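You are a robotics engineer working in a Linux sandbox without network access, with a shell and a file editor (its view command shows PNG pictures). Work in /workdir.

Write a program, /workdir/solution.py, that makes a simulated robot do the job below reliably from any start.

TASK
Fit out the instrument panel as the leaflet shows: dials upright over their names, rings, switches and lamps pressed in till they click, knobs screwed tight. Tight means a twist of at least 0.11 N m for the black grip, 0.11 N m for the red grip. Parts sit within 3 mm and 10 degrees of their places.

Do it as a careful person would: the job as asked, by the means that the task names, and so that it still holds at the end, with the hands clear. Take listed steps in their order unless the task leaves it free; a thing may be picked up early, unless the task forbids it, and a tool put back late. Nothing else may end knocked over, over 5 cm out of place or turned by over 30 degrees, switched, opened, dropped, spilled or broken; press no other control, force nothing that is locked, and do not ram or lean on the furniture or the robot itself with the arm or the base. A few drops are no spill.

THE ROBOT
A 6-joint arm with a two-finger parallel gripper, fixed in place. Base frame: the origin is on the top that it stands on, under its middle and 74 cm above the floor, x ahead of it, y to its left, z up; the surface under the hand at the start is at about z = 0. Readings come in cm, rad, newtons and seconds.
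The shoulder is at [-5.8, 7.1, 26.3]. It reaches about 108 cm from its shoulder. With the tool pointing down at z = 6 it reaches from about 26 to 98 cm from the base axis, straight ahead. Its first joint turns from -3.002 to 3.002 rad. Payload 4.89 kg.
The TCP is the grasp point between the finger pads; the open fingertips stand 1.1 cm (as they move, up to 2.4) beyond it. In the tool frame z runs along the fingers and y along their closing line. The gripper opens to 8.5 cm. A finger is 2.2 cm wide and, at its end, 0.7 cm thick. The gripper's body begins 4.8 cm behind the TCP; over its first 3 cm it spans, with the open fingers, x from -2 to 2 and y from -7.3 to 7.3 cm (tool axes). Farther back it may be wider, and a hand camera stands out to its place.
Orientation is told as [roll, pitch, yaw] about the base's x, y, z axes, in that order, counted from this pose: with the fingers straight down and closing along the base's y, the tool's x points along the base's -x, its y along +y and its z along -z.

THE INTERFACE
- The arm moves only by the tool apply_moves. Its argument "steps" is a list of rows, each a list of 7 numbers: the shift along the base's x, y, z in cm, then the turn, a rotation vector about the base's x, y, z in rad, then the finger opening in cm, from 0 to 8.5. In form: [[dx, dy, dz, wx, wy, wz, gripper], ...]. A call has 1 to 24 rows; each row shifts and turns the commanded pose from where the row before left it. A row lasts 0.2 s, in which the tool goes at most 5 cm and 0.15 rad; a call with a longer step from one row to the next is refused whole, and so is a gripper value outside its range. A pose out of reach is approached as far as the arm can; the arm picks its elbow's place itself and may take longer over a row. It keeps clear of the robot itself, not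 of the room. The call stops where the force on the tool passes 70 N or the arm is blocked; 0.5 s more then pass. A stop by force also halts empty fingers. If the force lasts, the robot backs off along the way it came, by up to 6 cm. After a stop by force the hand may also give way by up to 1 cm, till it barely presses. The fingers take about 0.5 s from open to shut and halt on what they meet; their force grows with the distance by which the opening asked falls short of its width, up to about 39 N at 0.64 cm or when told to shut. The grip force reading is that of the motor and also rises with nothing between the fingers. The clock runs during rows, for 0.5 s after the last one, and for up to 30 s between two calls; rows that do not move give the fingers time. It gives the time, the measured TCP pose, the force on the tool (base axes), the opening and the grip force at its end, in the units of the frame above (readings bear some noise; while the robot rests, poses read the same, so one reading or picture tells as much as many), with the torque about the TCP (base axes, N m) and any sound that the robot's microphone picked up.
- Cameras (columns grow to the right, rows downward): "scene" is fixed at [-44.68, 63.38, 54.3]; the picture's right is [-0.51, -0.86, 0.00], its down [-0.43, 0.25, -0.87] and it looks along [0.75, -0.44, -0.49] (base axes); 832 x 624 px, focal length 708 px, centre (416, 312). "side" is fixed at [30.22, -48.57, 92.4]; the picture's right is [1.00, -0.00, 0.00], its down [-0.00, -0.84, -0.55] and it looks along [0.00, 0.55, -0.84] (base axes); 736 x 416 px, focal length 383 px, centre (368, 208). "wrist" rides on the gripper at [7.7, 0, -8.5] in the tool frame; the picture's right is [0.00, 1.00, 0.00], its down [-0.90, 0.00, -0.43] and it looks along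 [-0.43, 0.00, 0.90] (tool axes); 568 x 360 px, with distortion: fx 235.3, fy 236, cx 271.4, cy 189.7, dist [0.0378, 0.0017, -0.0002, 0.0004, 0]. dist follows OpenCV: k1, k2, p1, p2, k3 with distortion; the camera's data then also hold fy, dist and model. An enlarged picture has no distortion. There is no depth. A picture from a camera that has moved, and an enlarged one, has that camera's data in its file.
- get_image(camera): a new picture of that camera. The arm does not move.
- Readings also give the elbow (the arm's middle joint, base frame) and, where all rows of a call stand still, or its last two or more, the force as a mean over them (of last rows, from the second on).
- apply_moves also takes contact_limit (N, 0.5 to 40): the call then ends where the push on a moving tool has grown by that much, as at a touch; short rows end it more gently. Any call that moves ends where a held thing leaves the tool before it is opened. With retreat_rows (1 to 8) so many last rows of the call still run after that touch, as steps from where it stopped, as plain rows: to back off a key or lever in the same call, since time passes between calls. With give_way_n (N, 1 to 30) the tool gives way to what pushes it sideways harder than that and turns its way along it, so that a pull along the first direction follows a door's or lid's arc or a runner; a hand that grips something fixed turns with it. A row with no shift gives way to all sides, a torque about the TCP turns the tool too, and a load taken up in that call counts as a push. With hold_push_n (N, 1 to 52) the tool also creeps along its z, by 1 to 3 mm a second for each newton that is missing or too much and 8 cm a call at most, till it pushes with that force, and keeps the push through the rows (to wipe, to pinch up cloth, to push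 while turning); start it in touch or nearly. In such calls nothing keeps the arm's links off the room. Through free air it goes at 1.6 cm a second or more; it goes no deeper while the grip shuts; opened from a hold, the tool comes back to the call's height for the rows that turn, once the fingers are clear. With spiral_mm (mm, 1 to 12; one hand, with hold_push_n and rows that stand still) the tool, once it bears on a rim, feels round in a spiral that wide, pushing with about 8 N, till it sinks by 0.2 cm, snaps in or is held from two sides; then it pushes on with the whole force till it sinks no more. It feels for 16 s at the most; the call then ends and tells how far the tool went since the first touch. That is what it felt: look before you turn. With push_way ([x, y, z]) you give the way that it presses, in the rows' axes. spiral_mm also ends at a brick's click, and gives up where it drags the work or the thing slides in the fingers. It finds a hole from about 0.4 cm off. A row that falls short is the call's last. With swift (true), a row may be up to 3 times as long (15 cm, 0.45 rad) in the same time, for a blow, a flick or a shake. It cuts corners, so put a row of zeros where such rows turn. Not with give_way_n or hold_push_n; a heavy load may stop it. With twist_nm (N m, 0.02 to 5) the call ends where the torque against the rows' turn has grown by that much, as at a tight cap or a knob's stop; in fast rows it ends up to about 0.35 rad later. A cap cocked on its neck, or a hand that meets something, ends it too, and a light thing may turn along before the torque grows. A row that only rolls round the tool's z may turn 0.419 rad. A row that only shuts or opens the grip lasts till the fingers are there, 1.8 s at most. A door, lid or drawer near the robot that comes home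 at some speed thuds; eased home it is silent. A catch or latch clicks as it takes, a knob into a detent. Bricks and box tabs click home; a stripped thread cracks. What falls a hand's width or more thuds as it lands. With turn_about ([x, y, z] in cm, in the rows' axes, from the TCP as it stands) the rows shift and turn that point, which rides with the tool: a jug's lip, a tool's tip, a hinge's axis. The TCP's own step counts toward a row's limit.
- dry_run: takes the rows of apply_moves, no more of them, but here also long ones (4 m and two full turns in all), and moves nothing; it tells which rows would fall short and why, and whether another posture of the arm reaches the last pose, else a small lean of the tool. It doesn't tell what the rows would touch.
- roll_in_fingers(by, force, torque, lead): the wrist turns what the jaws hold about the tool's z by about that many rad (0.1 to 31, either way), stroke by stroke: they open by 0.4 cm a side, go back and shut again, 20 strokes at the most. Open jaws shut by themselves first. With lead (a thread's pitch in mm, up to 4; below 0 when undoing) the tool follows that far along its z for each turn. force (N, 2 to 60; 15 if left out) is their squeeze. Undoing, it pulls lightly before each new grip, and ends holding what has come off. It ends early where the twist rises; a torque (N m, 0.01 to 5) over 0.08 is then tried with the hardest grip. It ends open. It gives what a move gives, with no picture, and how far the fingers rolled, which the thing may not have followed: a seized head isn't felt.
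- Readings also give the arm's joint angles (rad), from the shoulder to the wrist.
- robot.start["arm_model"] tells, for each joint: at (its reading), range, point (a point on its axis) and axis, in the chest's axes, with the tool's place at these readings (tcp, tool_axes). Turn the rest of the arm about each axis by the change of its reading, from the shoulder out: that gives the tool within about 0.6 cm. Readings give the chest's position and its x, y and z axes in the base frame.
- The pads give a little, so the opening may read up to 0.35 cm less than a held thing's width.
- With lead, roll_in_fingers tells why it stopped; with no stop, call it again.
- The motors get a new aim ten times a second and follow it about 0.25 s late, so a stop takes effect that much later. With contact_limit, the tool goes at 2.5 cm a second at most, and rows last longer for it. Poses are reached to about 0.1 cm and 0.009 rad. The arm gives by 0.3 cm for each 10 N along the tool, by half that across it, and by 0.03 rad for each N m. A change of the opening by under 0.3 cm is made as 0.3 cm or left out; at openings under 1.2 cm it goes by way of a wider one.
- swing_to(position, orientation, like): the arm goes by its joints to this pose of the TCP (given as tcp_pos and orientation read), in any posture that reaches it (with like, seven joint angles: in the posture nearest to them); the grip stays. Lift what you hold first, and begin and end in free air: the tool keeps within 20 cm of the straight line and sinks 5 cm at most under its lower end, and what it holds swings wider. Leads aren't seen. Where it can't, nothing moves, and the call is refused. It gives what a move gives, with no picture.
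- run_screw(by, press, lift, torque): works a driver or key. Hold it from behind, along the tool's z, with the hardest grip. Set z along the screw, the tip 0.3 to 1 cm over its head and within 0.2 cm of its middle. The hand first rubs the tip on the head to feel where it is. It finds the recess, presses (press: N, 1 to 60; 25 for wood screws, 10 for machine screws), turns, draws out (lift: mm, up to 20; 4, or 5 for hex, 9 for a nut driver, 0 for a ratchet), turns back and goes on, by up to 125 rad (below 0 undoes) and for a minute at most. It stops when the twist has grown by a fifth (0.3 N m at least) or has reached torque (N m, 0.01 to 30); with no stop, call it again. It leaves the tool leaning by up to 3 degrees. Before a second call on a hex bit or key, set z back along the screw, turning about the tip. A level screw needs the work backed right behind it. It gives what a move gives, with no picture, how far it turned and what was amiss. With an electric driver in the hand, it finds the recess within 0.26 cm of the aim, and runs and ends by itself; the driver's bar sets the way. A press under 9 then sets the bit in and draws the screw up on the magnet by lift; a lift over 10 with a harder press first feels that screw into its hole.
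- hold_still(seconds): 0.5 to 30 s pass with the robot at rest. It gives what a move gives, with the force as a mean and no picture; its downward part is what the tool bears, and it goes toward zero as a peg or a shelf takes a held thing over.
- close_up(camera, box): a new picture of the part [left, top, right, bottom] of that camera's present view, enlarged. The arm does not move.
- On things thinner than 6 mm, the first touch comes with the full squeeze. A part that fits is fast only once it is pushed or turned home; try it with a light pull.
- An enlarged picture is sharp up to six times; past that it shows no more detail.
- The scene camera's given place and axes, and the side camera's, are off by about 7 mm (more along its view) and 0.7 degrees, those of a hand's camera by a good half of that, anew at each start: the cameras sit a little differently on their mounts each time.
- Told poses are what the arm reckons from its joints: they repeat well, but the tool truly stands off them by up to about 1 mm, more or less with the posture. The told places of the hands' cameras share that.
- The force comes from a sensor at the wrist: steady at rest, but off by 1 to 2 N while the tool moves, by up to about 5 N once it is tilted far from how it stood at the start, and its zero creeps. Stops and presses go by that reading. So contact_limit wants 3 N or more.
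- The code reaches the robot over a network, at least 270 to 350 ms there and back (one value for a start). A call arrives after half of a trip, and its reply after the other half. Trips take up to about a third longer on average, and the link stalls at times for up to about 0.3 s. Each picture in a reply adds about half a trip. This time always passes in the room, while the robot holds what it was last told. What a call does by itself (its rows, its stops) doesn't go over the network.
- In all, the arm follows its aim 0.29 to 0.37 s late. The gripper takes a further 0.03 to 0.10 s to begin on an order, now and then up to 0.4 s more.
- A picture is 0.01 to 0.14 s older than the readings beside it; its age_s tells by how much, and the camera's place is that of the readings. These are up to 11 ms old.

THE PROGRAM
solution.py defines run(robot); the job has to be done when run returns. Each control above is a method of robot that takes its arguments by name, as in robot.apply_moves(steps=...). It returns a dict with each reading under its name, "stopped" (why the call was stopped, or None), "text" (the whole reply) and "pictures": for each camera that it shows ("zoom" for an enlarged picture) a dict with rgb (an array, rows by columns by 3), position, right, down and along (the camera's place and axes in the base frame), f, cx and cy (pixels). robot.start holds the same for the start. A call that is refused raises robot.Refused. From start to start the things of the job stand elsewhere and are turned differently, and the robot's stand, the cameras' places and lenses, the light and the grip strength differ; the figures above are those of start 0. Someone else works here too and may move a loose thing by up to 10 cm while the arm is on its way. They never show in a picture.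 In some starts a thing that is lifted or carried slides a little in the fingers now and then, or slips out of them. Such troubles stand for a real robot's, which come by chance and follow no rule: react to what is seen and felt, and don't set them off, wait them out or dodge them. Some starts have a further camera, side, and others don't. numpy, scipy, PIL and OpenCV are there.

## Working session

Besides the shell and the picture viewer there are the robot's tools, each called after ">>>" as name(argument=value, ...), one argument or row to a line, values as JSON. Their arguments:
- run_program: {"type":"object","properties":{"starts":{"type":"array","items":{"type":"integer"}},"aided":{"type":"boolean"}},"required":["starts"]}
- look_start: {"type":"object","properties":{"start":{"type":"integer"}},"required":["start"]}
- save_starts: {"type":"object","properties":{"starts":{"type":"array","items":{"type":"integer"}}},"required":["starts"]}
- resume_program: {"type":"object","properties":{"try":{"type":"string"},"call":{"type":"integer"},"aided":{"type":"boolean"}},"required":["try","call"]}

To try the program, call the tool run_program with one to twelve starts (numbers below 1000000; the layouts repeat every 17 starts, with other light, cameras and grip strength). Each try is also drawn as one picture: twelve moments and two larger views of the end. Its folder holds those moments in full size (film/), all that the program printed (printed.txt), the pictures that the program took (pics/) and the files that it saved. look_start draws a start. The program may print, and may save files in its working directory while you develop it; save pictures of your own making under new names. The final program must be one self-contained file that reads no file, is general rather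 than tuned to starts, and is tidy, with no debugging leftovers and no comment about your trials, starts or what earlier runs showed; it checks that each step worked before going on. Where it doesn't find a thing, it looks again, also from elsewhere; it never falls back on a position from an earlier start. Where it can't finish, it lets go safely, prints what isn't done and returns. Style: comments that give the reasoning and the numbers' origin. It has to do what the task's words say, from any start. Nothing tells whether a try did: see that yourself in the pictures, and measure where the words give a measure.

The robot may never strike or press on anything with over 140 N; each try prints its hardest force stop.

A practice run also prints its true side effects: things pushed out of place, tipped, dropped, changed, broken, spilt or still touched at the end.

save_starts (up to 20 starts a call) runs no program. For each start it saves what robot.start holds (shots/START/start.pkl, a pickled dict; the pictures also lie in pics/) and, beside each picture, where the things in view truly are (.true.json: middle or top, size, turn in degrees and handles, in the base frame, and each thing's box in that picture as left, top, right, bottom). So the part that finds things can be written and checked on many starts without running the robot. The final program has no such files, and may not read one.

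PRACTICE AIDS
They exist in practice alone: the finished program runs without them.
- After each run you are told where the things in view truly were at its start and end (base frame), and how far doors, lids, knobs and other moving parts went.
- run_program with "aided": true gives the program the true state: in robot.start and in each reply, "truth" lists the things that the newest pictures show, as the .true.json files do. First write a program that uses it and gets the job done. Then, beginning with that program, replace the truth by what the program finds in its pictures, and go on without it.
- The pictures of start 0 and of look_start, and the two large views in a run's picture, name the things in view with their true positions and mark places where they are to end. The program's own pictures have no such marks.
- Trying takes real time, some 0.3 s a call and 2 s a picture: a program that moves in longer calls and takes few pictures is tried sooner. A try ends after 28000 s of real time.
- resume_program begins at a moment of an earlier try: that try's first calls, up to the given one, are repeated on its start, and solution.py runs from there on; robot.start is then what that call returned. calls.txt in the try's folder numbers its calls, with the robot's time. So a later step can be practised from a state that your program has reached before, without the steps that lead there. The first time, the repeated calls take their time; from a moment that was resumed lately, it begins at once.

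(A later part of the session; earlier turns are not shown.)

```bash
cd /workdir; cat src/60_fitter.py src/70_job.py
```

```text
# ---------------------------------------------------------------------------------------------
# Fetching and fitting
# ---------------------------------------------------------------------------------------------

# How each kind of part is handled, measured from pictures and by touch:
#   width  the jaws' opening on it       tips   the fingertips' height when it is picked up
#   stem   its lowest point then         rise   how much higher it stands in its seat
#   entry  how far it goes down into or onto its seat (a knob: before it is turned)
Handling = namedtuple("Handling", "width tips stem rise entry")
HANDLING = {
    "gauge": Handling(4.80, 2.36, 0.0, 1.8, 2.1),
    "ring": Handling(5.54, 0.40, 0.0, 4.0, 1.3),
    "toggle": Handling(1.68, 2.20, 0.6, 1.9, 1.4),
    "lens": Handling(1.75, 2.50, 0.8, 1.9, 1.2),
    "key": Handling(0.59, 2.80, 0.6, 2.3, 1.4),
    "knob": Handling(2.60, 0.30, 0.0, 6.3, 0.6),
}
# What clicks in is pressed from above: the opening that puts the fingertips on the ring's band,
# either side of the lever or together on the dome, and the height of that surface when home.
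PRESSES = {"ring": (4.2, 5.62), "toggle": (1.25, 5.05), "lens": (0.0, 5.7)}
KEYED = ("gauge", "toggle", "key")      # these must keep their turn
HOVER = 1.6         # the last stop over a seat: room for a part that has slid down in the fingers
HOME = 0.4          # a part that stands no higher than this is in its seat; on a rim it stands 0.6 to 2.2 high
FEEL, CREEP = 0.25, 0.13    # cm a row where a touch is possible, and where it is sure: the impact grows with the speed
ALL_ROUND = np.arange(24) * np.pi / 12
LEANS = (0.0, 0.2, -0.2, 0.35, -0.35, 0.5, -0.5, 0.65, -0.65, 0.8, 0.95)
# What to put up with, in rising order: a swing to the wrist's other posture, a leaning hand, setting a
# part down to grip it anew, and a swing with the part in hand, which takes it 30 cm high.
SWING_COST, LEAN_COST, REGRIP_COST, LOADED_SWING_COST = 1.0, 2.5, 4.5, 9.0
Way = namedtuple("Way", "cost pose back posture gap part", defaults=[None])


def measure(view, part, white):
    """Fits one expected part."""
    if part.kind == "gauge":
        return fit_gauge(view, part.xy, part.z)
    if part.kind == "ring":
        return fit_ring(view, part.xy, part.z)
    return fit_outline(view, part, white, turns=(-0.15, 0.0, 0.15))


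def grasp_pose(part, heading, lean=0.0):
    """The pose whose fingertips are at the part's height for them.  A leaning finger has a corner
    lowest, and bears best with that corner near the part's middle."""
    how = HANDLING[part.kind]
    R = Pose((0, 0, 0), heading, lean).R
    reach = tip_reach(how.width)
    p = at_height(part.xy, 0.0) - R @ [-1.1 * np.clip(lean / 0.8, -1, 1), 0, reach]
    p[2] = part.z + how.tips + reach * np.cos(lean) + 1.1 * abs(np.sin(lean))
    return Pose(p, heading, lean)


def carried(grasp, part, xy, turn, z=0.0):
    """The tool's pose that takes a part, gripped at `grasp`, to another place, turn and height."""
    p = at_height(xy + turn2(turn) @ (grasp.p[:2] - part.xy), grasp.p[2] + z - part.z)
    return Pose(p, grasp.heading + turn, grasp.lean)


class Fitter:
    def __init__(self, robot):
        self.arm = Arm(robot)
        self.kin, self.mover = self.arm.kin, Mover(self.arm)
        self.bench = Bench(self.arm, self.mover)
        self.held = None        # the part in the hand, as it stood when it was gripped
        self.taken = None       # the way by which it was taken, with the tool's pose at the grip
        self.tried = []         # the grips tried in this step
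        self.astray = None      # a part that was let go in its seat, till it has passed its check

    # --- Choosing ways -------------------------------------------------------------------------

    def ways(self, pose, gaps, solids, height, plumb=None):
        """The ways to come down to a pose from `height` above it, in either posture.  Down to `plumb`
        above it, a leaning hand may come along its fingers.  The cost counts the joints' travel, and
        things that stand within 0.8 cm beside the fingers."""
        up, back = np.array([0.0, 0.0, 1.0]), -pose.R[:, 2]
        for posture in (USUAL, FLIPPED):
            joints = self.kin.allows(pose, posture, 0.03)
            if joints is None:
                continue
            for straight in (height, 3.0, plumb) if plumb and pose.lean else (height,):
                path = [pose.shifted(straight * up), pose.shifted(straight * up + (height - straight) / back[2] * back)]
                if (all(self.kin.allows(step, posture, 0.03) is not None for step in path)
                        and clearance(self.mover.skin(between(pose, path[0], 4) + between(*path, 4), OPEN), self.mover.solids) > 1.3):
                    break
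            else:
                continue
            moving = 0.08 * abs(joints - self.arm.reading["joint angles"]).max()
            for choice, gap in enumerate(gaps):
                skin = hand_points(gap) @ pose.R.T + pose.p
                if clearance(skin, solids) > 0.05 and skin[:, 2].min() > 0.1:
                    room = np.array([solid.distance(skin + 0.6 * up).min() for solid in solids])
                    yield Way(moving + 0.5 * choice + 4 * (np.maximum(0.8 - room, 0) ** 2).sum(), pose, path, posture, gap)

    def go_above(self, ways, gap=None):
        """Goes to the top of the cheapest way that the robot's dry run passes all along, also 4 mm
        nearer to its base, which leaves room to correct the aim.  Returns that way, or None."""
        ways, swing = list(ways), SWING_COST if self.held is None else LOADED_SWING_COST
        for _ in range(min(len(ways), 60)):
            way = ways.pop(np.argmin([way.cost + swing * (way.posture != self.arm.posture) for way in ways]))
            inward = at_height(-0.4 * unit(self.kin.bearing(way.pose.p)), 0.0)
            then = [way.back[0], way.pose] + [pose.shifted(inward) for pose in (way.pose, *way.back)]
            if self.mover.reach(way.back[-1], way.posture, gap, then):
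                return way
        return None

    def around_seat(self, seat, but=None):
        return [solid for solid in self.bench.obstacles(but) if -0.3 < solid.distance(at_height(seat, 4.0)) < 22]

    def ways_to_seat(self, part, grasp, seat):
        """The ways to bring a part, gripped at `grasp`, to its seat.  Only an upright hand turns a knob."""
        if part.kind == "knob" and grasp.lean:
            return []
        how, solids = HANDLING[part.kind], self.around_seat(seat, part)
        turns = [self.bench.panel.angle - part.angle] if part.kind in KEYED else ALL_ROUND - grasp.heading
        return [way for turn in turns for way in self.ways(carried(grasp, part, seat, turn, how.rise),
                                                           [how.width + 0.9], solids, how.entry + HOVER)]

    def ways_to_pick(self, part, seat, leans):
        """The ways to pick a part up, with the cost of getting it into its seat."""
        how = HANDLING[part.kind]
        solids = [solid for solid in self.bench.obstacles(but=part) if solid.distance(part.middle) < 22]
        headings = {"toggle": part.angle + np.array([0.5, -0.5]) * np.pi,
                    "key": part.angle + np.array([0, 1]) * np.pi}.get(part.kind, ALL_ROUND)
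        gaps, onward = [how.width + 1.3, how.width + 0.7], {}
        plumb = 3.0 if part.kind in ON_RACKS or part.z else 0.5     # a stem has to be drawn out straight
        for lean in leans:
            for heading in headings:
                for way in self.ways(grasp_pose(part, heading, lean), gaps, solids, OVER_ALL + 0.3 - how.stem - part.z, plumb):
                    key = (heading * (part.kind in KEYED), lean)
                    if key not in onward:
                        onward[key] = self.ways_to_seat(part, way.pose, seat)
                    later = [to.cost + LOADED_SWING_COST * (to.posture != way.posture) for to in onward[key]]
                    later += [REGRIP_COST] * (part.kind not in ON_RACKS)
                    if later:
                        doubt = 3 * (part.score < SURE[part.kind])
                        yield way._replace(cost=way.cost + (LEAN_COST + 6 * lean ** 2) * (lean != 0) + min(later) + doubt, part=part)

    # --- Picking up ----------------------------------------------------------------------------

    def close_look(self, part):
        around = at_height(level_grid(part.xy, part.radius + 1.0, part.radius + 1.0), part.middle[2])
        return measure(self.arm.look(around), part, self.bench.white)

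    def holds(self, part):
        return abs(self.arm.width - HANDLING[part.kind].width) < 0.3

    def go_to_pick(self, parts, seat):
        """Goes over the handiest of the parts.  The hand leans only where an upright one doesn't get at
        any: close to the arm's base, or at the end of its reach.  Grips that have failed cost more."""
        for leans, limit in ((LEANS[:1], LEAN_COST + 1), (LEANS, np.inf)):
            ways = [way._replace(cost=way.cost + sum(2.0 for pose in self.tried if np.linalg.norm(pose.p - way.pose.p) < 2
                                                     and abs(wrap(pose.heading - way.pose.heading)) < 0.8))
                    for part in parts for way in self.ways_to_pick(part, seat, leans)]
            way = self.go_above((way for way in ways if way.cost < limit), OPEN)
            if way is not None:
                self.tried.append(way.pose)
                return way
        raise Trouble("there is no way to grip it")

    def pick(self, name, seat):
        """Picks up a part of this name.  Things may have been moved since they were last seen, so
        the grip is aimed by pictures from right above, and planned anew if they differ."""
        near = None
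        for _ in range(8):
            if not self.bench.search([name], near):
                raise Trouble("it was not found")
            parts = self.bench.named(name)
            if name not in ("bezel ring", "toggle"):
                parts = [max(parts, key=lambda part: part.score)]
            way = self.go_to_pick(parts, seat)
            part = way.part
            near = part.xy
            self.bench.look()
            seen = self.close_look(part)
            self.bench.forget(part)
            if seen.score < 0.85 * SURE[seen.kind]:
                continue
            self.bench.parts.append(seen)
            aimed = grasp_pose(seen, way.pose.heading + (seen.angle - part.angle) * (seen.kind in ("toggle", "key")), way.pose.lean)
            skin = hand_points(way.gap) @ aimed.R.T + aimed.p
            if seen.name == name and np.linalg.norm(seen.xy - part.xy) < 0.6 and clearance(skin, self.bench.obstacles(but=seen)) > 0:
                if self.grip(seen, aimed, way):
                    return
        raise Trouble("it could not be gripped")

    def back_out(self, path):
        """Leaves along a path, or straight for its end if that is barred."""
        if not self.arm.go(*path) and not self.arm.go(path[-1]):
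            raise Trouble("the hand cannot back out")

    def grip(self, part, pose, way):
        """Grips a part at a pose close to the way's, and lifts it.  False if it isn't there."""
        arm, how = self.arm, HANDLING[part.kind]
        path = [Pose(step.p + pose.p - way.pose.p, pose.heading, pose.lean) for step in way.back]
        arm.go(path[1], gap=way.gap, rest=2)
        # Down to the height of the tallest loose part at speed, then feeling for anything in the way.
        if pose.lean or part.z:
            down = arm.go(path[0], pose, step=FEEL, contact_limit=7)
        else:
            down = arm.go(pose.at(pose.p[2] + 5.1 - how.tips), rest=0) and arm.go(pose, step=FEEL, contact_limit=7)
        if down:
            arm.settle(pose)
            # 1 cm short gives the full grip.  Jaws that shut on nothing would reach down to the bench.
            arm.jaws(how.width - 1.0 if how.width > 2.2 else 0.0)
        if not down or not self.holds(part):
            arm.jaws(way.gap)
            self.back_out(path)
            return False
        self.bench.forget(part)
        self.held, self.astray = part, None
        self.taken = way._replace(pose=Pose(arm.p, pose.heading, pose.lean), back=path)
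        self.mover.load = (np.r_[part.points, [at_height(part.xy, part.z + how.stem)]] - pose.p) @ pose.R
        arm.go(pose.shifted([0, 0, min(2.0, path[0].p[2] - pose.p[2])]), step=0.6, rest=0)
        self.back_out(path)
        if not self.holds(part):
            raise Trouble("it was lost in lifting")
        return True

    def let_go(self, gap):
        self.arm.jaws(gap)
        self.held, self.mover.load = None, np.zeros((0, 3))

    # --- Putting down --------------------------------------------------------------------------

    def rise(self, z):
        """Straight up.  Fingers that pressed on something may be told that they have lost it."""
        for _ in range(3):
            if self.arm.go(self.arm.pose.at(z)):
                return
        raise Trouble("the hand cannot rise")

    def touch_down(self, z):
        """Creeps straight down to a height at most; True if something was met."""
        return not self.arm.go(self.arm.pose.at(z), step=CREEP, contact_limit=5, rest=0)

    def ease(self):
        """Takes a push off the tool, down to about 3 N, so that nothing jumps when the jaws open."""
        if self.arm.force[2] > 4:
            self.arm.go(self.arm.pose.shifted([0, 0, 0.03 * (self.arm.force[2] - 3)]))

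    def caught(self):
        """Whether the held part is held from both sides.  A move of 3 mm to either side meets with
        over 9 N in all in a seat, and with 4 N of friction at most on a rim."""
        arm = self.arm
        pose, pushes = arm.pose, []
        for side in (1, -1):
            arm.go(pose.shifted(0.3 * side * pose.R[:, 1]), step=CREEP, rest=2)
            pushes.append(-side * arm.force @ pose.R[:, 1])
        arm.go(pose)
        return sum(pushes) > 7

    def insert(self, way):
        """Lowers the held part from the top of a way into a seat.  If it stops high it is either on the
        rim, where a spiral finds the hole, or it has slid down in the fingers and is in all the same."""
        arm, home = self.arm, way.pose.p[2]
        hover = way.pose.at(home + HANDLING[self.held.kind].entry + HOVER)
        arm.settle(hover)
        inside = self.touch_down(home - 0.6)
        if inside and arm.p[2] > home + HOME and self.holds(self.held):
            arm.rows(arm.still(3), hold_push_n=10, spiral_mm=5, push_way=[0, 0, -1])
            self.ease()
            inside = arm.p[2] < home + HOME or self.caught()
        if not inside or not self.holds(self.held):
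            self.rise(hover.p[2])
            raise Trouble("it did not go into its seat")

    def lay(self, way, part):
        """Comes down a way till the held part stands on the bench, and leaves it there as `part`."""
        self.arm.go(way.back[0], way.pose.shifted([0, 0, -0.6]), step=CREEP, contact_limit=5, rest=0)
        if self.arm.p[2] < way.pose.p[2] + HOVER:
            self.let_go(way.gap)
            self.bench.parts.append(part)
        self.back_out(way.back)

    def put_on_bench(self):
        """Puts the held part on a free spot that an upright hand comes down to in either posture."""
        part, grasp = self.held, self.taken.pose
        solids = self.bench.obstacles()
        spots = self.bench.panel.to_base(level_grid((0, -8), (46, 14), 2.0).reshape(-1, 2))
        room = np.min([solid.distance(at_height(spots, 1.0)) for solid in solids], axis=0) - part.radius
        costs = np.linalg.norm(spots - self.arm.p[:2], axis=1) + 10 * np.maximum(5 - room, 0)
        gaps = [HANDLING[part.kind].width + 1.0]
        handy = (spot for spot in spots[np.argsort(costs)]
                 if all(self.kin.allows(Pose(at_height(spot, z), self.kin.bearing(spot) + 1.2), posture, 0.1) is not None
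                        for posture in (USUAL, FLIPPED) for z in (2.0, 15.0)))
        for spot in islice(handy, 12):
            way = self.go_above(way for turn in ALL_ROUND[::2]
                                for way in self.ways(carried(grasp, part, spot, turn), gaps, solids, OVER_ALL + 0.3))
            if way is not None:
                self.lay(way, Part(part.name, spot, part.angle + way.pose.heading - grasp.heading, part.score))
            if self.held is None:
                return

    def put_back(self):
        """Puts the held part back where it was taken from."""
        part, way = self.held, self.taken
        if not self.mover.reach(way.back[-1], way.posture):
            return
        if part.kind not in ON_RACKS and not part.z:
            return self.lay(way, part)
        self.arm.go(way.back[0])
        self.insert(way)
        self.let_go(way.gap)
        if part.z:
            self.astray = part
        else:
            self.bench.parts.append(part)
        self.back_out(way.back)

    def put_away(self):
        """Frees the hand.  A part with a stem stands only in its rack."""
        if not self.holds(self.held):
            self.let_go(self.arm.width)
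        if self.held is not None and self.held.kind not in ON_RACKS:
            self.put_on_bench()
        if self.held is not None:
            self.put_back()
        if self.held is not None:
            raise Trouble("there is no place to set it down")

    # --- Fitting -------------------------------------------------------------------------------

    def clicked(self):
        return re.search(r"heard:.*(snap|click)", self.arm.heard) is not None

    def press(self, part):
        """Presses a seated part from above, harder and harder, till it clicks."""
        arm = self.arm
        gap, top = PRESSES[part.kind]
        # A toggle's head leaves room beside its lever only along its long side.
        headings = part.angle + np.array([0, np.pi]) if part.kind == "toggle" else arm.pose.heading + ALL_ROUND
        way = self.go_above((way for heading in headings for way in self.ways(
            Pose(at_height(part.xy, top + tip_reach(gap)), heading), [gap], self.around_seat(part.xy), 3.5)), gap)
        if way is None:
            raise Trouble("there is no way to press it")
        if abs(arm.width - gap) > 0.3:
            arm.jaws(gap)
        arm.settle(way.pose.shifted([0, 0, 1.2]))
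        if self.touch_down(way.pose.p[2] - 0.4):
            for force in (24, 37, 50):      # push fits take 45 N at the most
                if not self.clicked():
                    arm.rows(arm.still(6), hold_push_n=force)
        self.rise(way.back[-1].p[2])
        if not self.clicked():
            raise Trouble("it did not click")

    def roll(self, by, torque):
        """Turns a knob along its thread (M6, pitch 1 mm).  Returns how far, and why it stopped."""
        reply = self.arm.call("roll_in_fingers", by=by, force=15, torque=torque, lead=np.sign(by))
        self.arm.resync()
        self.arm.gap = self.arm.width
        rolled = re.search(r"fingers rolled: ([-\d.]+)", reply["text"])
        return abs(float(rolled.group(1))) if rolled else 0.0, "".join(re.findall(r"stopped:.*", reply["text"]))

    def screw(self, way):
        """Turns a knob down its stud to twice the twist asked for.  The stud has six turns of thread;
        a knob that is tight before four is cross-threaded."""
        arm, rolled, why = self.arm, 0.0, ""
        slid = arm.p[2] - way.pose.p[2]
        while not why and rolled < 60:
            more, why = self.roll(24, 0.22)
            rolled += max(more, 1.0)
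            self.held, self.mover.load = None, np.zeros((0, 3))
            if slid > HOME:     # the jaws are open now, and can take the knob at its full depth
                self.touch_down(arm.p[2] - slid + 0.1)
                slid = 0.0
        self.rise(way.back[-1].p[2] + 1.0)
        if "rose to the torque" not in why or rolled < 25:
            raise Trouble("it did not get tight")

    def inspect(self, part):
        """Looks at a part in its seat, if need be from other sides; it must be within half the turn allowed."""
        for turn in (None, 0.0, 1.6, -1.6):
            if turn is None or self.bench.go_over_panel(self.bench.panel.from_base(part.xy), 13, turn):
                seen = self.close_look(part)
                if seen.score > SURE[part.kind]:
                    self.astray = seen
                    if seen.name != part.name or abs(wrap(seen.angle - part.angle)) > np.radians(5) or np.linalg.norm(seen.xy - part.xy) > 0.3:
                        raise Trouble("it sits askew")
                    return
        self.astray = None
        raise Trouble("it is not to be seen in its seat")

    def bring(self, name, seat):
        """Gets a part of this name over its seat, and returns the way down."""
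        for _ in range(4):
            if self.held is None and self.astray is not None:
                way = self.go_to_pick([self.astray], seat)
                if not self.grip(self.astray, way.pose, way):
                    self.astray = None
            if self.held is None:
                self.pick(name, seat)
            if self.held.name == name:
                way = self.go_above(way for way in self.ways_to_seat(self.held, self.taken.pose, seat)
                                    if way.posture == self.arm.posture or self.held.kind in ON_RACKS)
                if way is not None and self.holds(self.held):
                    return way
            self.put_away()
        raise Trouble("its seat is out of reach")

    def fit_once(self, name, seat):
        way = self.bring(name, seat)
        part = Part(name, seat, self.bench.panel.angle, self.held.score, HANDLING[self.held.kind].rise)
        self.arm.heard = ""
        self.insert(way)
        self.astray = part
        if part.kind == "knob":
            self.screw(way)
        else:
            self.ease()
            self.let_go(way.gap)
            self.rise(OVER_ALL + 1.5)
            if part.kind not in PRESSES:
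                self.inspect(part)
            elif not self.clicked():
                self.press(part)
        self.astray = None
        self.bench.fitted.append(post(seat, part.radius, 0.0, part.points[:, 2].max()))

    def fit(self, name, seat):
        """Does one step.  After a trouble the part is gripped anew, which also mends a grip gone askew."""
        self.tried = []
        for tries_left in range(3, -1, -1):
            try:
                return self.fit_once(name, seat)
            except Trouble:
                if not tries_left:
                    raise
            if self.held is not None:
                with suppress(Trouble):
                    self.put_away()

    def withdraw(self):
        """Ends with an empty hand, well over the panel."""
        with suppress(Trouble):
            if self.held is not None:
                self.put_away()
        with suppress(Trouble):
            if self.held is not None:
                height = self.arm.p[2]
                self.arm.go(self.arm.pose.at(0.0), step=FEEL, contact_limit=5)
                self.let_go(self.arm.width + 1.0)
                self.rise(height)
            if self.bench.panel is not None:
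                self.bench.go_over_panel((0, 0), 20, 0.0)


# ---------------------------------------------------------------------------------------------
# The job
# ---------------------------------------------------------------------------------------------

def steps():
    """The leaflet's steps in their order: which part goes where on the panel."""
    return ([(name + " gauge", seat) for name, seat in DIAL_SEATS.items()]
            + [("bezel ring", seat) for seat in DIAL_SEATS.values()]
            + [("toggle", seat) for seat in SLOTS]
            + [(name + " lens", seat) for name, seat in LAMP_SEATS.items()]
            + [(name + " knob", seat) for name, seat in STUDS.items()]
            + [("starter key", (0.0, 0.0))])


def run(robot):
    fitter, left = Fitter(robot), steps()
    try:
        fitter.bench.find_panel()
        fitter.bench.search([name for name, _ in left])
        while left:
            name, seat = left[0]
            fitter.fit(name, fitter.bench.panel.to_base(seat))
            left.pop(0)
    except Trouble as trouble:
        print(f"Stopped at the {left[0][0]}: {trouble}.")
    finally:
        fitter.withdraw()
        print("Not fitted: " + ", ".join(name for name, _ in left) + "." if left else "The panel is fitted out.")
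```

```bash
cd /workdir; cat src/25_room.py src/30_panel.py
```

```text
# ---------------------------------------------------------------------------------------------
# Keeping clear of things
# ---------------------------------------------------------------------------------------------

class Solid:
    """A convex body, as the planes that bound it."""

    def __init__(self, normals, offsets):
        size = np.linalg.norm(normals, axis=1)
        self.normals, self.offsets = np.array(normals) / size[:, None], np.array(offsets) / size

    def distance(self, points):
        """Never more than the true distance; below zero inside."""
        return (points @ self.normals.T - self.offsets).max(-1)

    def hides(self, eye, points):
        """Whether the body cuts the lines from the eye to the points."""
        start, slope = self.normals @ eye - self.offsets, (points - eye) @ self.normals.T
        crossing = -start / np.where(abs(slope) < 1e-9, 1e-9, slope)
        enter = np.where(slope < 0, crossing, 0.0).max(-1)
        return enter < np.where(slope >= 0, crossing, 0.995).min(-1)


def prism(outline, bottom, top):
    """An upright body over a convex outline that runs anticlockwise."""
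    outline = np.asarray(outline, float)
    sides = np.roll(outline, -1, 0) - outline
    normals = np.c_[sides[:, 1], -sides[:, 0]]
    return Solid(np.r_[at_height(normals, 0.0), [[0, 0, 1], [0, 0, -1]]], np.r_[(normals * outline).sum(1), top, -bottom])


def post(centre, radius, bottom, top):
    return prism(np.asarray(centre)[:2] + radius / np.cos(np.pi / 12) * unit(np.arange(12) * np.pi / 6), bottom, top)


def block(centre, angle, half, bottom, top):
    corners = np.array([[1, -1], [1, 1], [-1, 1], [-1, -1]]) * half
    return prism(np.asarray(centre)[:2] + corners @ turn2(angle).T, bottom, top)


# The robot's own stand, measured from pictures: a plate that overhangs the bench, its round
# foot, and the arm's base on it.
STAND = [block((2.25, -4.75), 0.0, (13.9, 16.9), 6.8, 10.1), post((0, 0), 12.0, -1, 7), post((6, 0), 7.6, 10, 33)]


def hand_points(gap):
    """Points on the hand's skin in the tool frame, from its data and from side pictures."""
    reach, half = tip_reach(gap), gap / 2
    sections = [(half, reach), (half + 0.7, reach)]
    sections += [(y, reach - back) for y in (half, half + 1.35) for back in (0.65, 1.7, 2.8, 3.9)]
    points = [(x, y, z) for x in (-1.1, 0, 1.1) for y, z in sections]
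    points += [(x, y, z) for x in (-1.4, 1.4) for y, z in ((half + 3.2, reach - 5), (half / 2 + 5, -6.5), (6.8, -9.5))]
    points += [(x, y, z) for x in (-2, 2) for y in (0, 3) for z in (-4.8, -7.5)]
    points += [(*(r * unit(a)), z) for r, z in ((3.8, -10.3), (3.8, -14), (4, -18), (6, -24)) for a in np.arange(5) * np.pi / 4]
    points += [(-5.3, 2, -8.5), (-5.3, 2, -12.3), (-3, 2, -8.5)]                            # the box at its back
    points += [(6.5, 1.4, -9.5), (8.8, 1.4, -8.4), (9.7, 1.4, -10.6), (7.5, 1.4, -11.7), (5, 1, -11.3)]  # the camera
    return np.r_[points, np.array(points) * [1, -1, 1]]


def clearance(points, solids):
    return min(solid.distance(points).min() for solid in solids)


def between(start, goal, count=None):
    """Poses along the straight line, ending at the goal, by default a row apart; headings are taken
    as they stand."""
    shift, turn, tilt = goal.p - start.p, goal.heading - start.heading, goal.lean - start.lean
    count = count or int(np.ceil(max(np.linalg.norm(shift) / 4.2, np.hypot(turn, tilt) / 0.135) - 1e-6))
    return [Pose(start.p + shift * t, start.heading + turn * t, start.lean + tilt * t) for t in np.arange(1, count + 1) / count]


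class Mover:
    """Takes the hand, with what it holds, from place to place through free air."""

    def __init__(self, arm):
        self.arm, self.kin = arm, arm.kin
        self.solids = list(STAND)
        self.load = np.zeros((0, 3))    # points on the held thing, in the tool frame
        self.floor = 30.0               # how high to stay over whatever is not among the solids
        self.swing_bearing = 0.0

    def skin(self, poses, gap=None):
        points = np.r_[hand_points(self.arm.gap if gap is None else gap), self.load]
        return np.array([points @ pose.R.T + pose.p for pose in poses])

    def round_base(self, start, goal, inner, outer):
        """A way that first gets the hand upright between two distances from the first axis, where it
        is free to turn, and follows an arc there."""
        axis = self.kin.shoulder[:2]
        ends = [Pose([np.clip(self.kin.radius(pose.p), inner, outer), self.kin.bearing(pose.p), pose.p[2]], pose.heading)
                for pose in (start, goal)]
        length = np.linalg.norm((ends[1].p - ends[0].p) * [1, max(ends[0].p[0], ends[1].p[0]), 1])
        count = int(max(length / 4.2, abs(goal.heading - start.heading) / 0.135)) + 1
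        arc = [Pose(at_height(axis + pose.p[0] * unit(pose.p[1]), pose.p[2]), pose.heading) for pose in ends[:1] + between(*ends, count)]
        return between(start, arc[0]) + arc[1:] + between(arc[-1], goal)

    def routes(self, start, goal, posture):
        """Yields lists of poses from start to goal, lowest first: up, across, down."""
        first, last = self.kin.joints(start, posture), self.kin.allows(goal, posture)
        if first is None or last is None:
            return
        # The hand turns the way round that keeps its last joint within range.
        turn = (last[0] - first[0]) - (last[6] - first[6])
        goal = Pose(goal.p, start.heading + turn + wrap(goal.heading - start.heading - turn), goal.lean)
        low = self.floor - min(self.skin([Pose((0, 0, 0), 0.0, lean)])[..., 2].min() for lean in (start.lean, goal.lean))
        room = min(1.2, clearance(self.skin([start, goal]), self.solids) - 0.1)
        for rise in ((0, 0), (0, 2), (2, 0), (2, 2), (0, 4.5), (4.5, 0), (4.5, 4.5), (0, 8), (8, 0), (8, 8), (13, 13), (18, 18)):
            up, over = start.at(max(start.p[2], low + rise[0])), goal.at(max(goal.p[2], low + rise[1]))
            for inner in (None, 25.0, 31.0, 37.0):
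                across = between(up, over) if inner is None else self.round_base(up, over, inner, 85.0 if posture == USUAL else 52.0)
                route = between(start, up) + across + between(over, goal) or [goal]
                if self.passes(start, route, posture, room):
                    yield route

    def passes(self, start, route, posture, room):
        before = self.kin.joints(start, posture)
        for pose in route:
            joints = self.kin.allows(pose, posture, -0.04)
            if joints is None or abs(joints - before).max() > 1.0:
                return False
            before = joints
        fine = [pose for a, b in zip([start] + route, route) for pose in between(a, b, 2)]
        return clearance(self.skin(fine), self.solids) > room

    def can_reach(self, start, goal, posture):
        return next(self.routes(start, goal, posture), None) is not None

    def route_to(self, goal, gap=None):
        """The first route from here that the robot's dry run passes too, or None."""
        routes = islice(self.routes(self.arm.pose, goal, self.arm.posture), 4)
        return next((route for route in routes if self.arm.in_reach(route, gap=gap)), None)

    def follow(self, route, gap=None):
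        if route is not None and not self.arm.go(*route, gap=gap):
            raise Trouble("the way was cut short")
        return route is not None

    def reach(self, goal, posture=None, gap=None, then=()):
        """Moves to a pose through free air, if need be by way of a home pose.  False if there is no
        way, or if the poses `then` are out of reach from there; raises Trouble if the move was stopped."""
        posture = posture or self.arm.posture
        homes = (home for home in self.homes() if self.can_reach(home, goal, posture))
        if posture != self.arm.posture and (next(homes, None) is None or not self.swing()):
            return False
        route = self.route_to(goal, gap)
        if route is None and not self.can_reach(self.arm.pose, goal, posture):
            if any(self.follow(self.route_to(home)) for home in self.homes() if self.can_reach(home, goal, posture)):
                route = self.route_to(goal, gap)
        if route is None or (then and not self.arm.in_reach(route, then, gap)):
            return False
        return self.follow(route, gap)

    def homes(self):
        """Poses in front of the arm that both postures reach."""
        for turn in (0.0, -0.35, 0.35, -0.7, 0.7):
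            bearing = self.swing_bearing + turn
            yield Pose(at_height(self.kin.shoulder[:2] + 33 * unit(bearing), 19.0), bearing - 0.4 + np.pi / 2)

    def swing(self):
        """Changes the wrist's posture.  Hops along the straight line between the two sets of joint
        angles keep the swing on a known way, on which the hand rises.  Half way the tool lies
        level, and swing_to takes a held thing past there only in a short hop."""
        posture = self.arm.posture
        points = np.r_[hand_points(self.arm.gap), self.load]
        for home in self.homes():
            first, last = self.kin.allows(home, posture), self.kin.allows(home, -posture)
            if first is None or last is None:
                continue
            way = [self.kin.place(joints) for joints in np.linspace(first, last, 13)]
            if clearance(np.array([points @ R.T + p for p, R in way]), self.solids) < 4 or not self.follow(self.route_to(home)):
                continue
            for share in (0.33, 0.47, 0.53, 0.67, 1.0) if len(self.load) else (0.33, 0.67, 1.0):
                joints = first + (last - first) * share
                p, R = self.kin.place(joints)
                orientation = Rotation.from_matrix(R @ FINGERS_DOWN).as_euler("xyz")
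                reply = self.arm.call("swing_to", position=p.tolist(), orientation=orientation.tolist(), like=joints.tolist())
                self.arm.aim_p, self.arm.aim_R = p, R
                if reply["stopped"] and "held thing" not in reply["text"]:
                    self.arm.resync()
                    raise Trouble("the wrist's swing was stopped")
            return True
        return False


# ---------------------------------------------------------------------------------------------
# The panel
# ---------------------------------------------------------------------------------------------

# The panel's drawing, measured from pictures: x to the reader's right, y up, from the keyhole.
PANEL_TOP, STUD_TOP = 3.9, 6.85
DIAL_SEATS = {"fuel": (-13.7, 0.2), "speed": (-7.8, 6.0), "horizon": (0.0, 7.2),
              "altitude": (7.8, 6.0), "engine": (13.7, 0.2)}
DIAL_HOLE = 2.11
LAMP_SEATS = {"red": (-4.5, 0.0), "green": (4.5, 0.0)}
STUDS = {"black": (-10.5, -5.5), "red": (10.5, -5.5)}
SLOTS = [(-4.5, -5.02), (0.0, -5.02), (4.5, -5.02)]
SLOT_HALF = (0.64, 0.94)
PANEL_OUTLINE = np.r_[[[18.0, -7.9]], unit(np.linspace(0, np.pi, 19)) * [18.0, 11.6], [[-18.0, -7.9]]]


def panel_edges(holes=tuple(DIAL_SEATS), slots=tuple(SLOTS), lamps=True, studs=True):
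    """Points on the panel's sharp edges with their normals, in the panel's frame."""
    circles = [(DIAL_SEATS[name], DIAL_HOLE) for name in holes]
    if lamps:
        circles += [(seat, r) for seat in LAMP_SEATS.values() for r in (1.36, 1.04)]
    if studs:
        circles += [(seat, 1.21) for seat in STUDS.values()]
    around = unit(np.arange(32) * np.pi / 16)
    points = [np.array(centre) + r * around for centre, r in circles]
    normals = [around] * len(circles)
    for centre in slots:
        for normal in unit(np.arange(4) * np.pi / 2):
            along = np.linspace(-0.7, 0.7, 5)[:, None] * [-normal[1], normal[0]]
            points.append(centre + (normal + along) * SLOT_HALF)
            normals.append(np.tile(normal, (5, 1)))
    return np.concatenate(points), np.concatenate(normals)


def strongest_edges(view, points, normals, reach):
    """The pixel of the strongest colour change within `reach` along each 3D normal."""
    steps = np.linspace(-reach, reach, 41)
    uv = view.project(points[:, None] + steps[:, None] * normals[:, None])
    change = np.linalg.norm(gaussian_filter1d(view.sample(uv), 1.5, axis=1, order=1, mode="nearest"), axis=2)
    peak = change.argmax(1)
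    good = view.inside(uv).all(1) & (peak > 2) & (peak < 38) & (change.max(1) > 0.8)
    row, peak = np.arange(len(peak)), np.clip(peak, 1, 39)
    before, top, after = change[row, peak - 1], change[row, peak], change[row, peak + 1]
    between = 0.5 * (before - after) / (before - 2 * top + after - 1e-9)
    return uv[row, peak] + between[:, None] * (uv[row, peak + 1] - uv[row, peak - 1]) / 2, good


class Panel:
    def __init__(self, origin, angle):
        self.origin, self.angle = np.array(origin, float), float(angle)

    def to_base(self, xy):
        return np.asarray(xy, float) @ turn2(self.angle).T + self.origin

    def from_base(self, xy):
        return (np.asarray(xy, float)[..., :2] - self.origin) @ turn2(self.angle)


def align_edges(view, panel, points, normals):
    """Where the panel's edge points lie in one picture.  Tries all the shifts, turns and sizes that
    a rough pose and an uncalibrated camera leave open, so as not to settle on a neighbouring edge."""
    field = edge_field(plan_view(view, panel.origin, 24.0, 0.08, PANEL_TOP, 0.12), 0.08, 0.5)
    shifts = level_grid((0, 0), 2.1, 0.15).reshape(-1, 1, 2)
    trials = []
    for angle in panel.angle + np.linspace(-0.06, 0.06, 7):
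        ways = unit(2 * (np.arctan2(normals[::2, 1], normals[::2, 0]) + angle))
        for size in np.linspace(0.94, 1.06, 7):
            placed = size * points @ turn2(angle).T
            scores = (sample(field, (placed[::2] + shifts + 24.0) / 0.08) * ways).sum((1, 2))
            trials.append((scores.max(), panel.origin + placed + shifts[scores.argmax()]))
    return max(trials, key=lambda trial: trial[0])[1]


def fit_panel(pictures, panel, error, edges, calibrate=False):
    """Fits the panel's pose, and if asked the camera's mounting error, to edges in pictures.
    Returns both, and the share of the edge points in view that lie within 0.6 mm."""
    points, normals = edges
    x = np.r_[panel.origin, panel.angle, error]
    free = 9 if calibrate else 3
    # The priors are the stated sizes of the mounting error: 4 mm and 0.4 degrees.
    prior = 0.03 / np.array([0.4] * 3 + [0.007] * 3)

    def misses(y, found):
        y = np.r_[y, x[free:]]
        trial = Panel(y[:2], y[2])
        return np.concatenate([((trial.from_base(View(picture, y[3:]).on_level(uv, PANEL_TOP)) - points[good])
                                * normals[good]).sum(1) for picture, uv, good in found] + [y[3:free] * prior[:free - 3]])

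    for attempt, reach in enumerate((0.25, 0.25, 0.2, 0.15)):
        trial, found, in_view = Panel(x[:2], x[2]), [], 0
        for picture in pictures:
            view = View(picture, x[3:])
            placed = align_edges(view, trial, *edges) if calibrate and attempt == 0 else trial.to_base(points)
            placed = at_height(placed, PANEL_TOP)
            uv, good = strongest_edges(view, placed, at_height(normals @ turn2(x[2]).T, 0.0), reach)
            in_view += view.inside(view.project(placed), 8).sum()
            if good.any():
                found.append((picture, uv[good], good))
        if not found:
            return panel, error, 0.0
        x[:free] = least_squares(misses, x[:free], args=(found,), loss="soft_l1" if attempt == 0 else "cauchy",
                                 f_scale=reach / 4, x_scale="jac").x
    return Panel(x[:2], x[2]), x[3:], (abs(misses(x[:free], found)) < 0.06).sum() / max(in_view, 60)


def hidden_by_hand(view, points):
    """Whether the fingers or the gripper's body stand between the hand camera and the points."""
    if not hasattr(view, "tool_R"):
        return np.zeros(points.shape[:-1], bool)
    if not hasattr(view, "hand_mask"):
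        mask = np.zeros(view.rgb.shape[:2], np.uint8)
        reach, half = tip_reach(view.gap), view.gap / 2
        pad = [(x, y, z) for x in (-1.15, 1.15) for y in (half - 0.03, half + 1.45) for z in (reach + 0.05, reach - 4)]
        link = [(x, y, z) for x in (-2, 2) for y, z in ((half, reach - 3.7), (half + 3.3, reach - 4), (7, -7), (0, -7))]
        body = [(x, y, z) for x in (-2.1, 2.1) for y in (0, 4) for z in (-4.6, -7)]
        for corners in (pad, link, body):
            for side in (1, -1):
                uv = view.project(np.array(corners) * [1, side, 1] @ view.tool_R.T + view.tool_p)
                cv2.fillConvexPoly(mask, cv2.convexHull(np.clip(uv, -9e3, 9e3).round().astype(np.int32)), 255)
        view.hand_mask = mask
    return sample(view.hand_mask, view.project(points)) > 0


def in_sight(view, points):
    ahead = (points - view.c) @ view.R[:, 2] > 1
    return ahead & view.inside(view.project(points)) & ~hidden_by_hand(view, points)


def bench_colour(colours):
    """The bench is the commonest bright, nearly grey surface; its colour shows the light's cast."""
    colours = colours.reshape(-1, 3)
    brightest = colours.max(1)
    grey = colours[(np.ptp(colours, axis=1) < 0.3 * brightest) & (brightest > 0.6 * np.percentile(brightest, 90))]
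    return np.median(grey if len(grey) > 20 else colours, axis=0) + 1


def spot_panel(view, centre, half, step):
    """The best match of the panel's green shape within a square: (score up to 1, Panel)."""
    grid = level_grid(centre, half, step)
    points = at_height(grid, PANEL_TOP)
    seen = in_sight(view, points)
    if seen.sum() < 100:
        return 0.0, None
    colours = view.sample(view.project(points))
    logs = np.log((colours + 4) / bench_colour(colours[seen]))
    # Against the bench the paint is less than 0.7 as bright and some 15 % greener.
    green = np.clip((logs[..., 1] - (logs[..., 0] + logs[..., 2]) / 2 - 0.04) / 0.06, 0, 1) * (logs[..., 1] < -0.3)
    evidence = ((2 * green - 1) * seen).astype(np.float32)
    best = (0.0, None)
    for angle in np.arange(0, 2 * np.pi, np.radians(4)):
        local = level_grid((0, 0), 23.0, step) @ turn2(angle)
        outside = prism(PANEL_OUTLINE, -1, 1).distance(at_height(local, 0.0))
        paint = outside < 0
        for seat in DIAL_SEATS.values():
            paint &= np.linalg.norm(local - seat, axis=-1) > DIAL_HOLE
        bare = ~paint & (outside < 2.5)
        kernel = (paint / paint.sum() - bare / bare.sum()) / 2
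        score = cv2.filter2D(evidence, -1, kernel.astype(np.float32), borderType=cv2.BORDER_CONSTANT)
        if score.max() > best[0]:
            best = (float(score.max()), Panel(grid[np.unravel_index(score.argmax(), score.shape)], angle))
    return best
```

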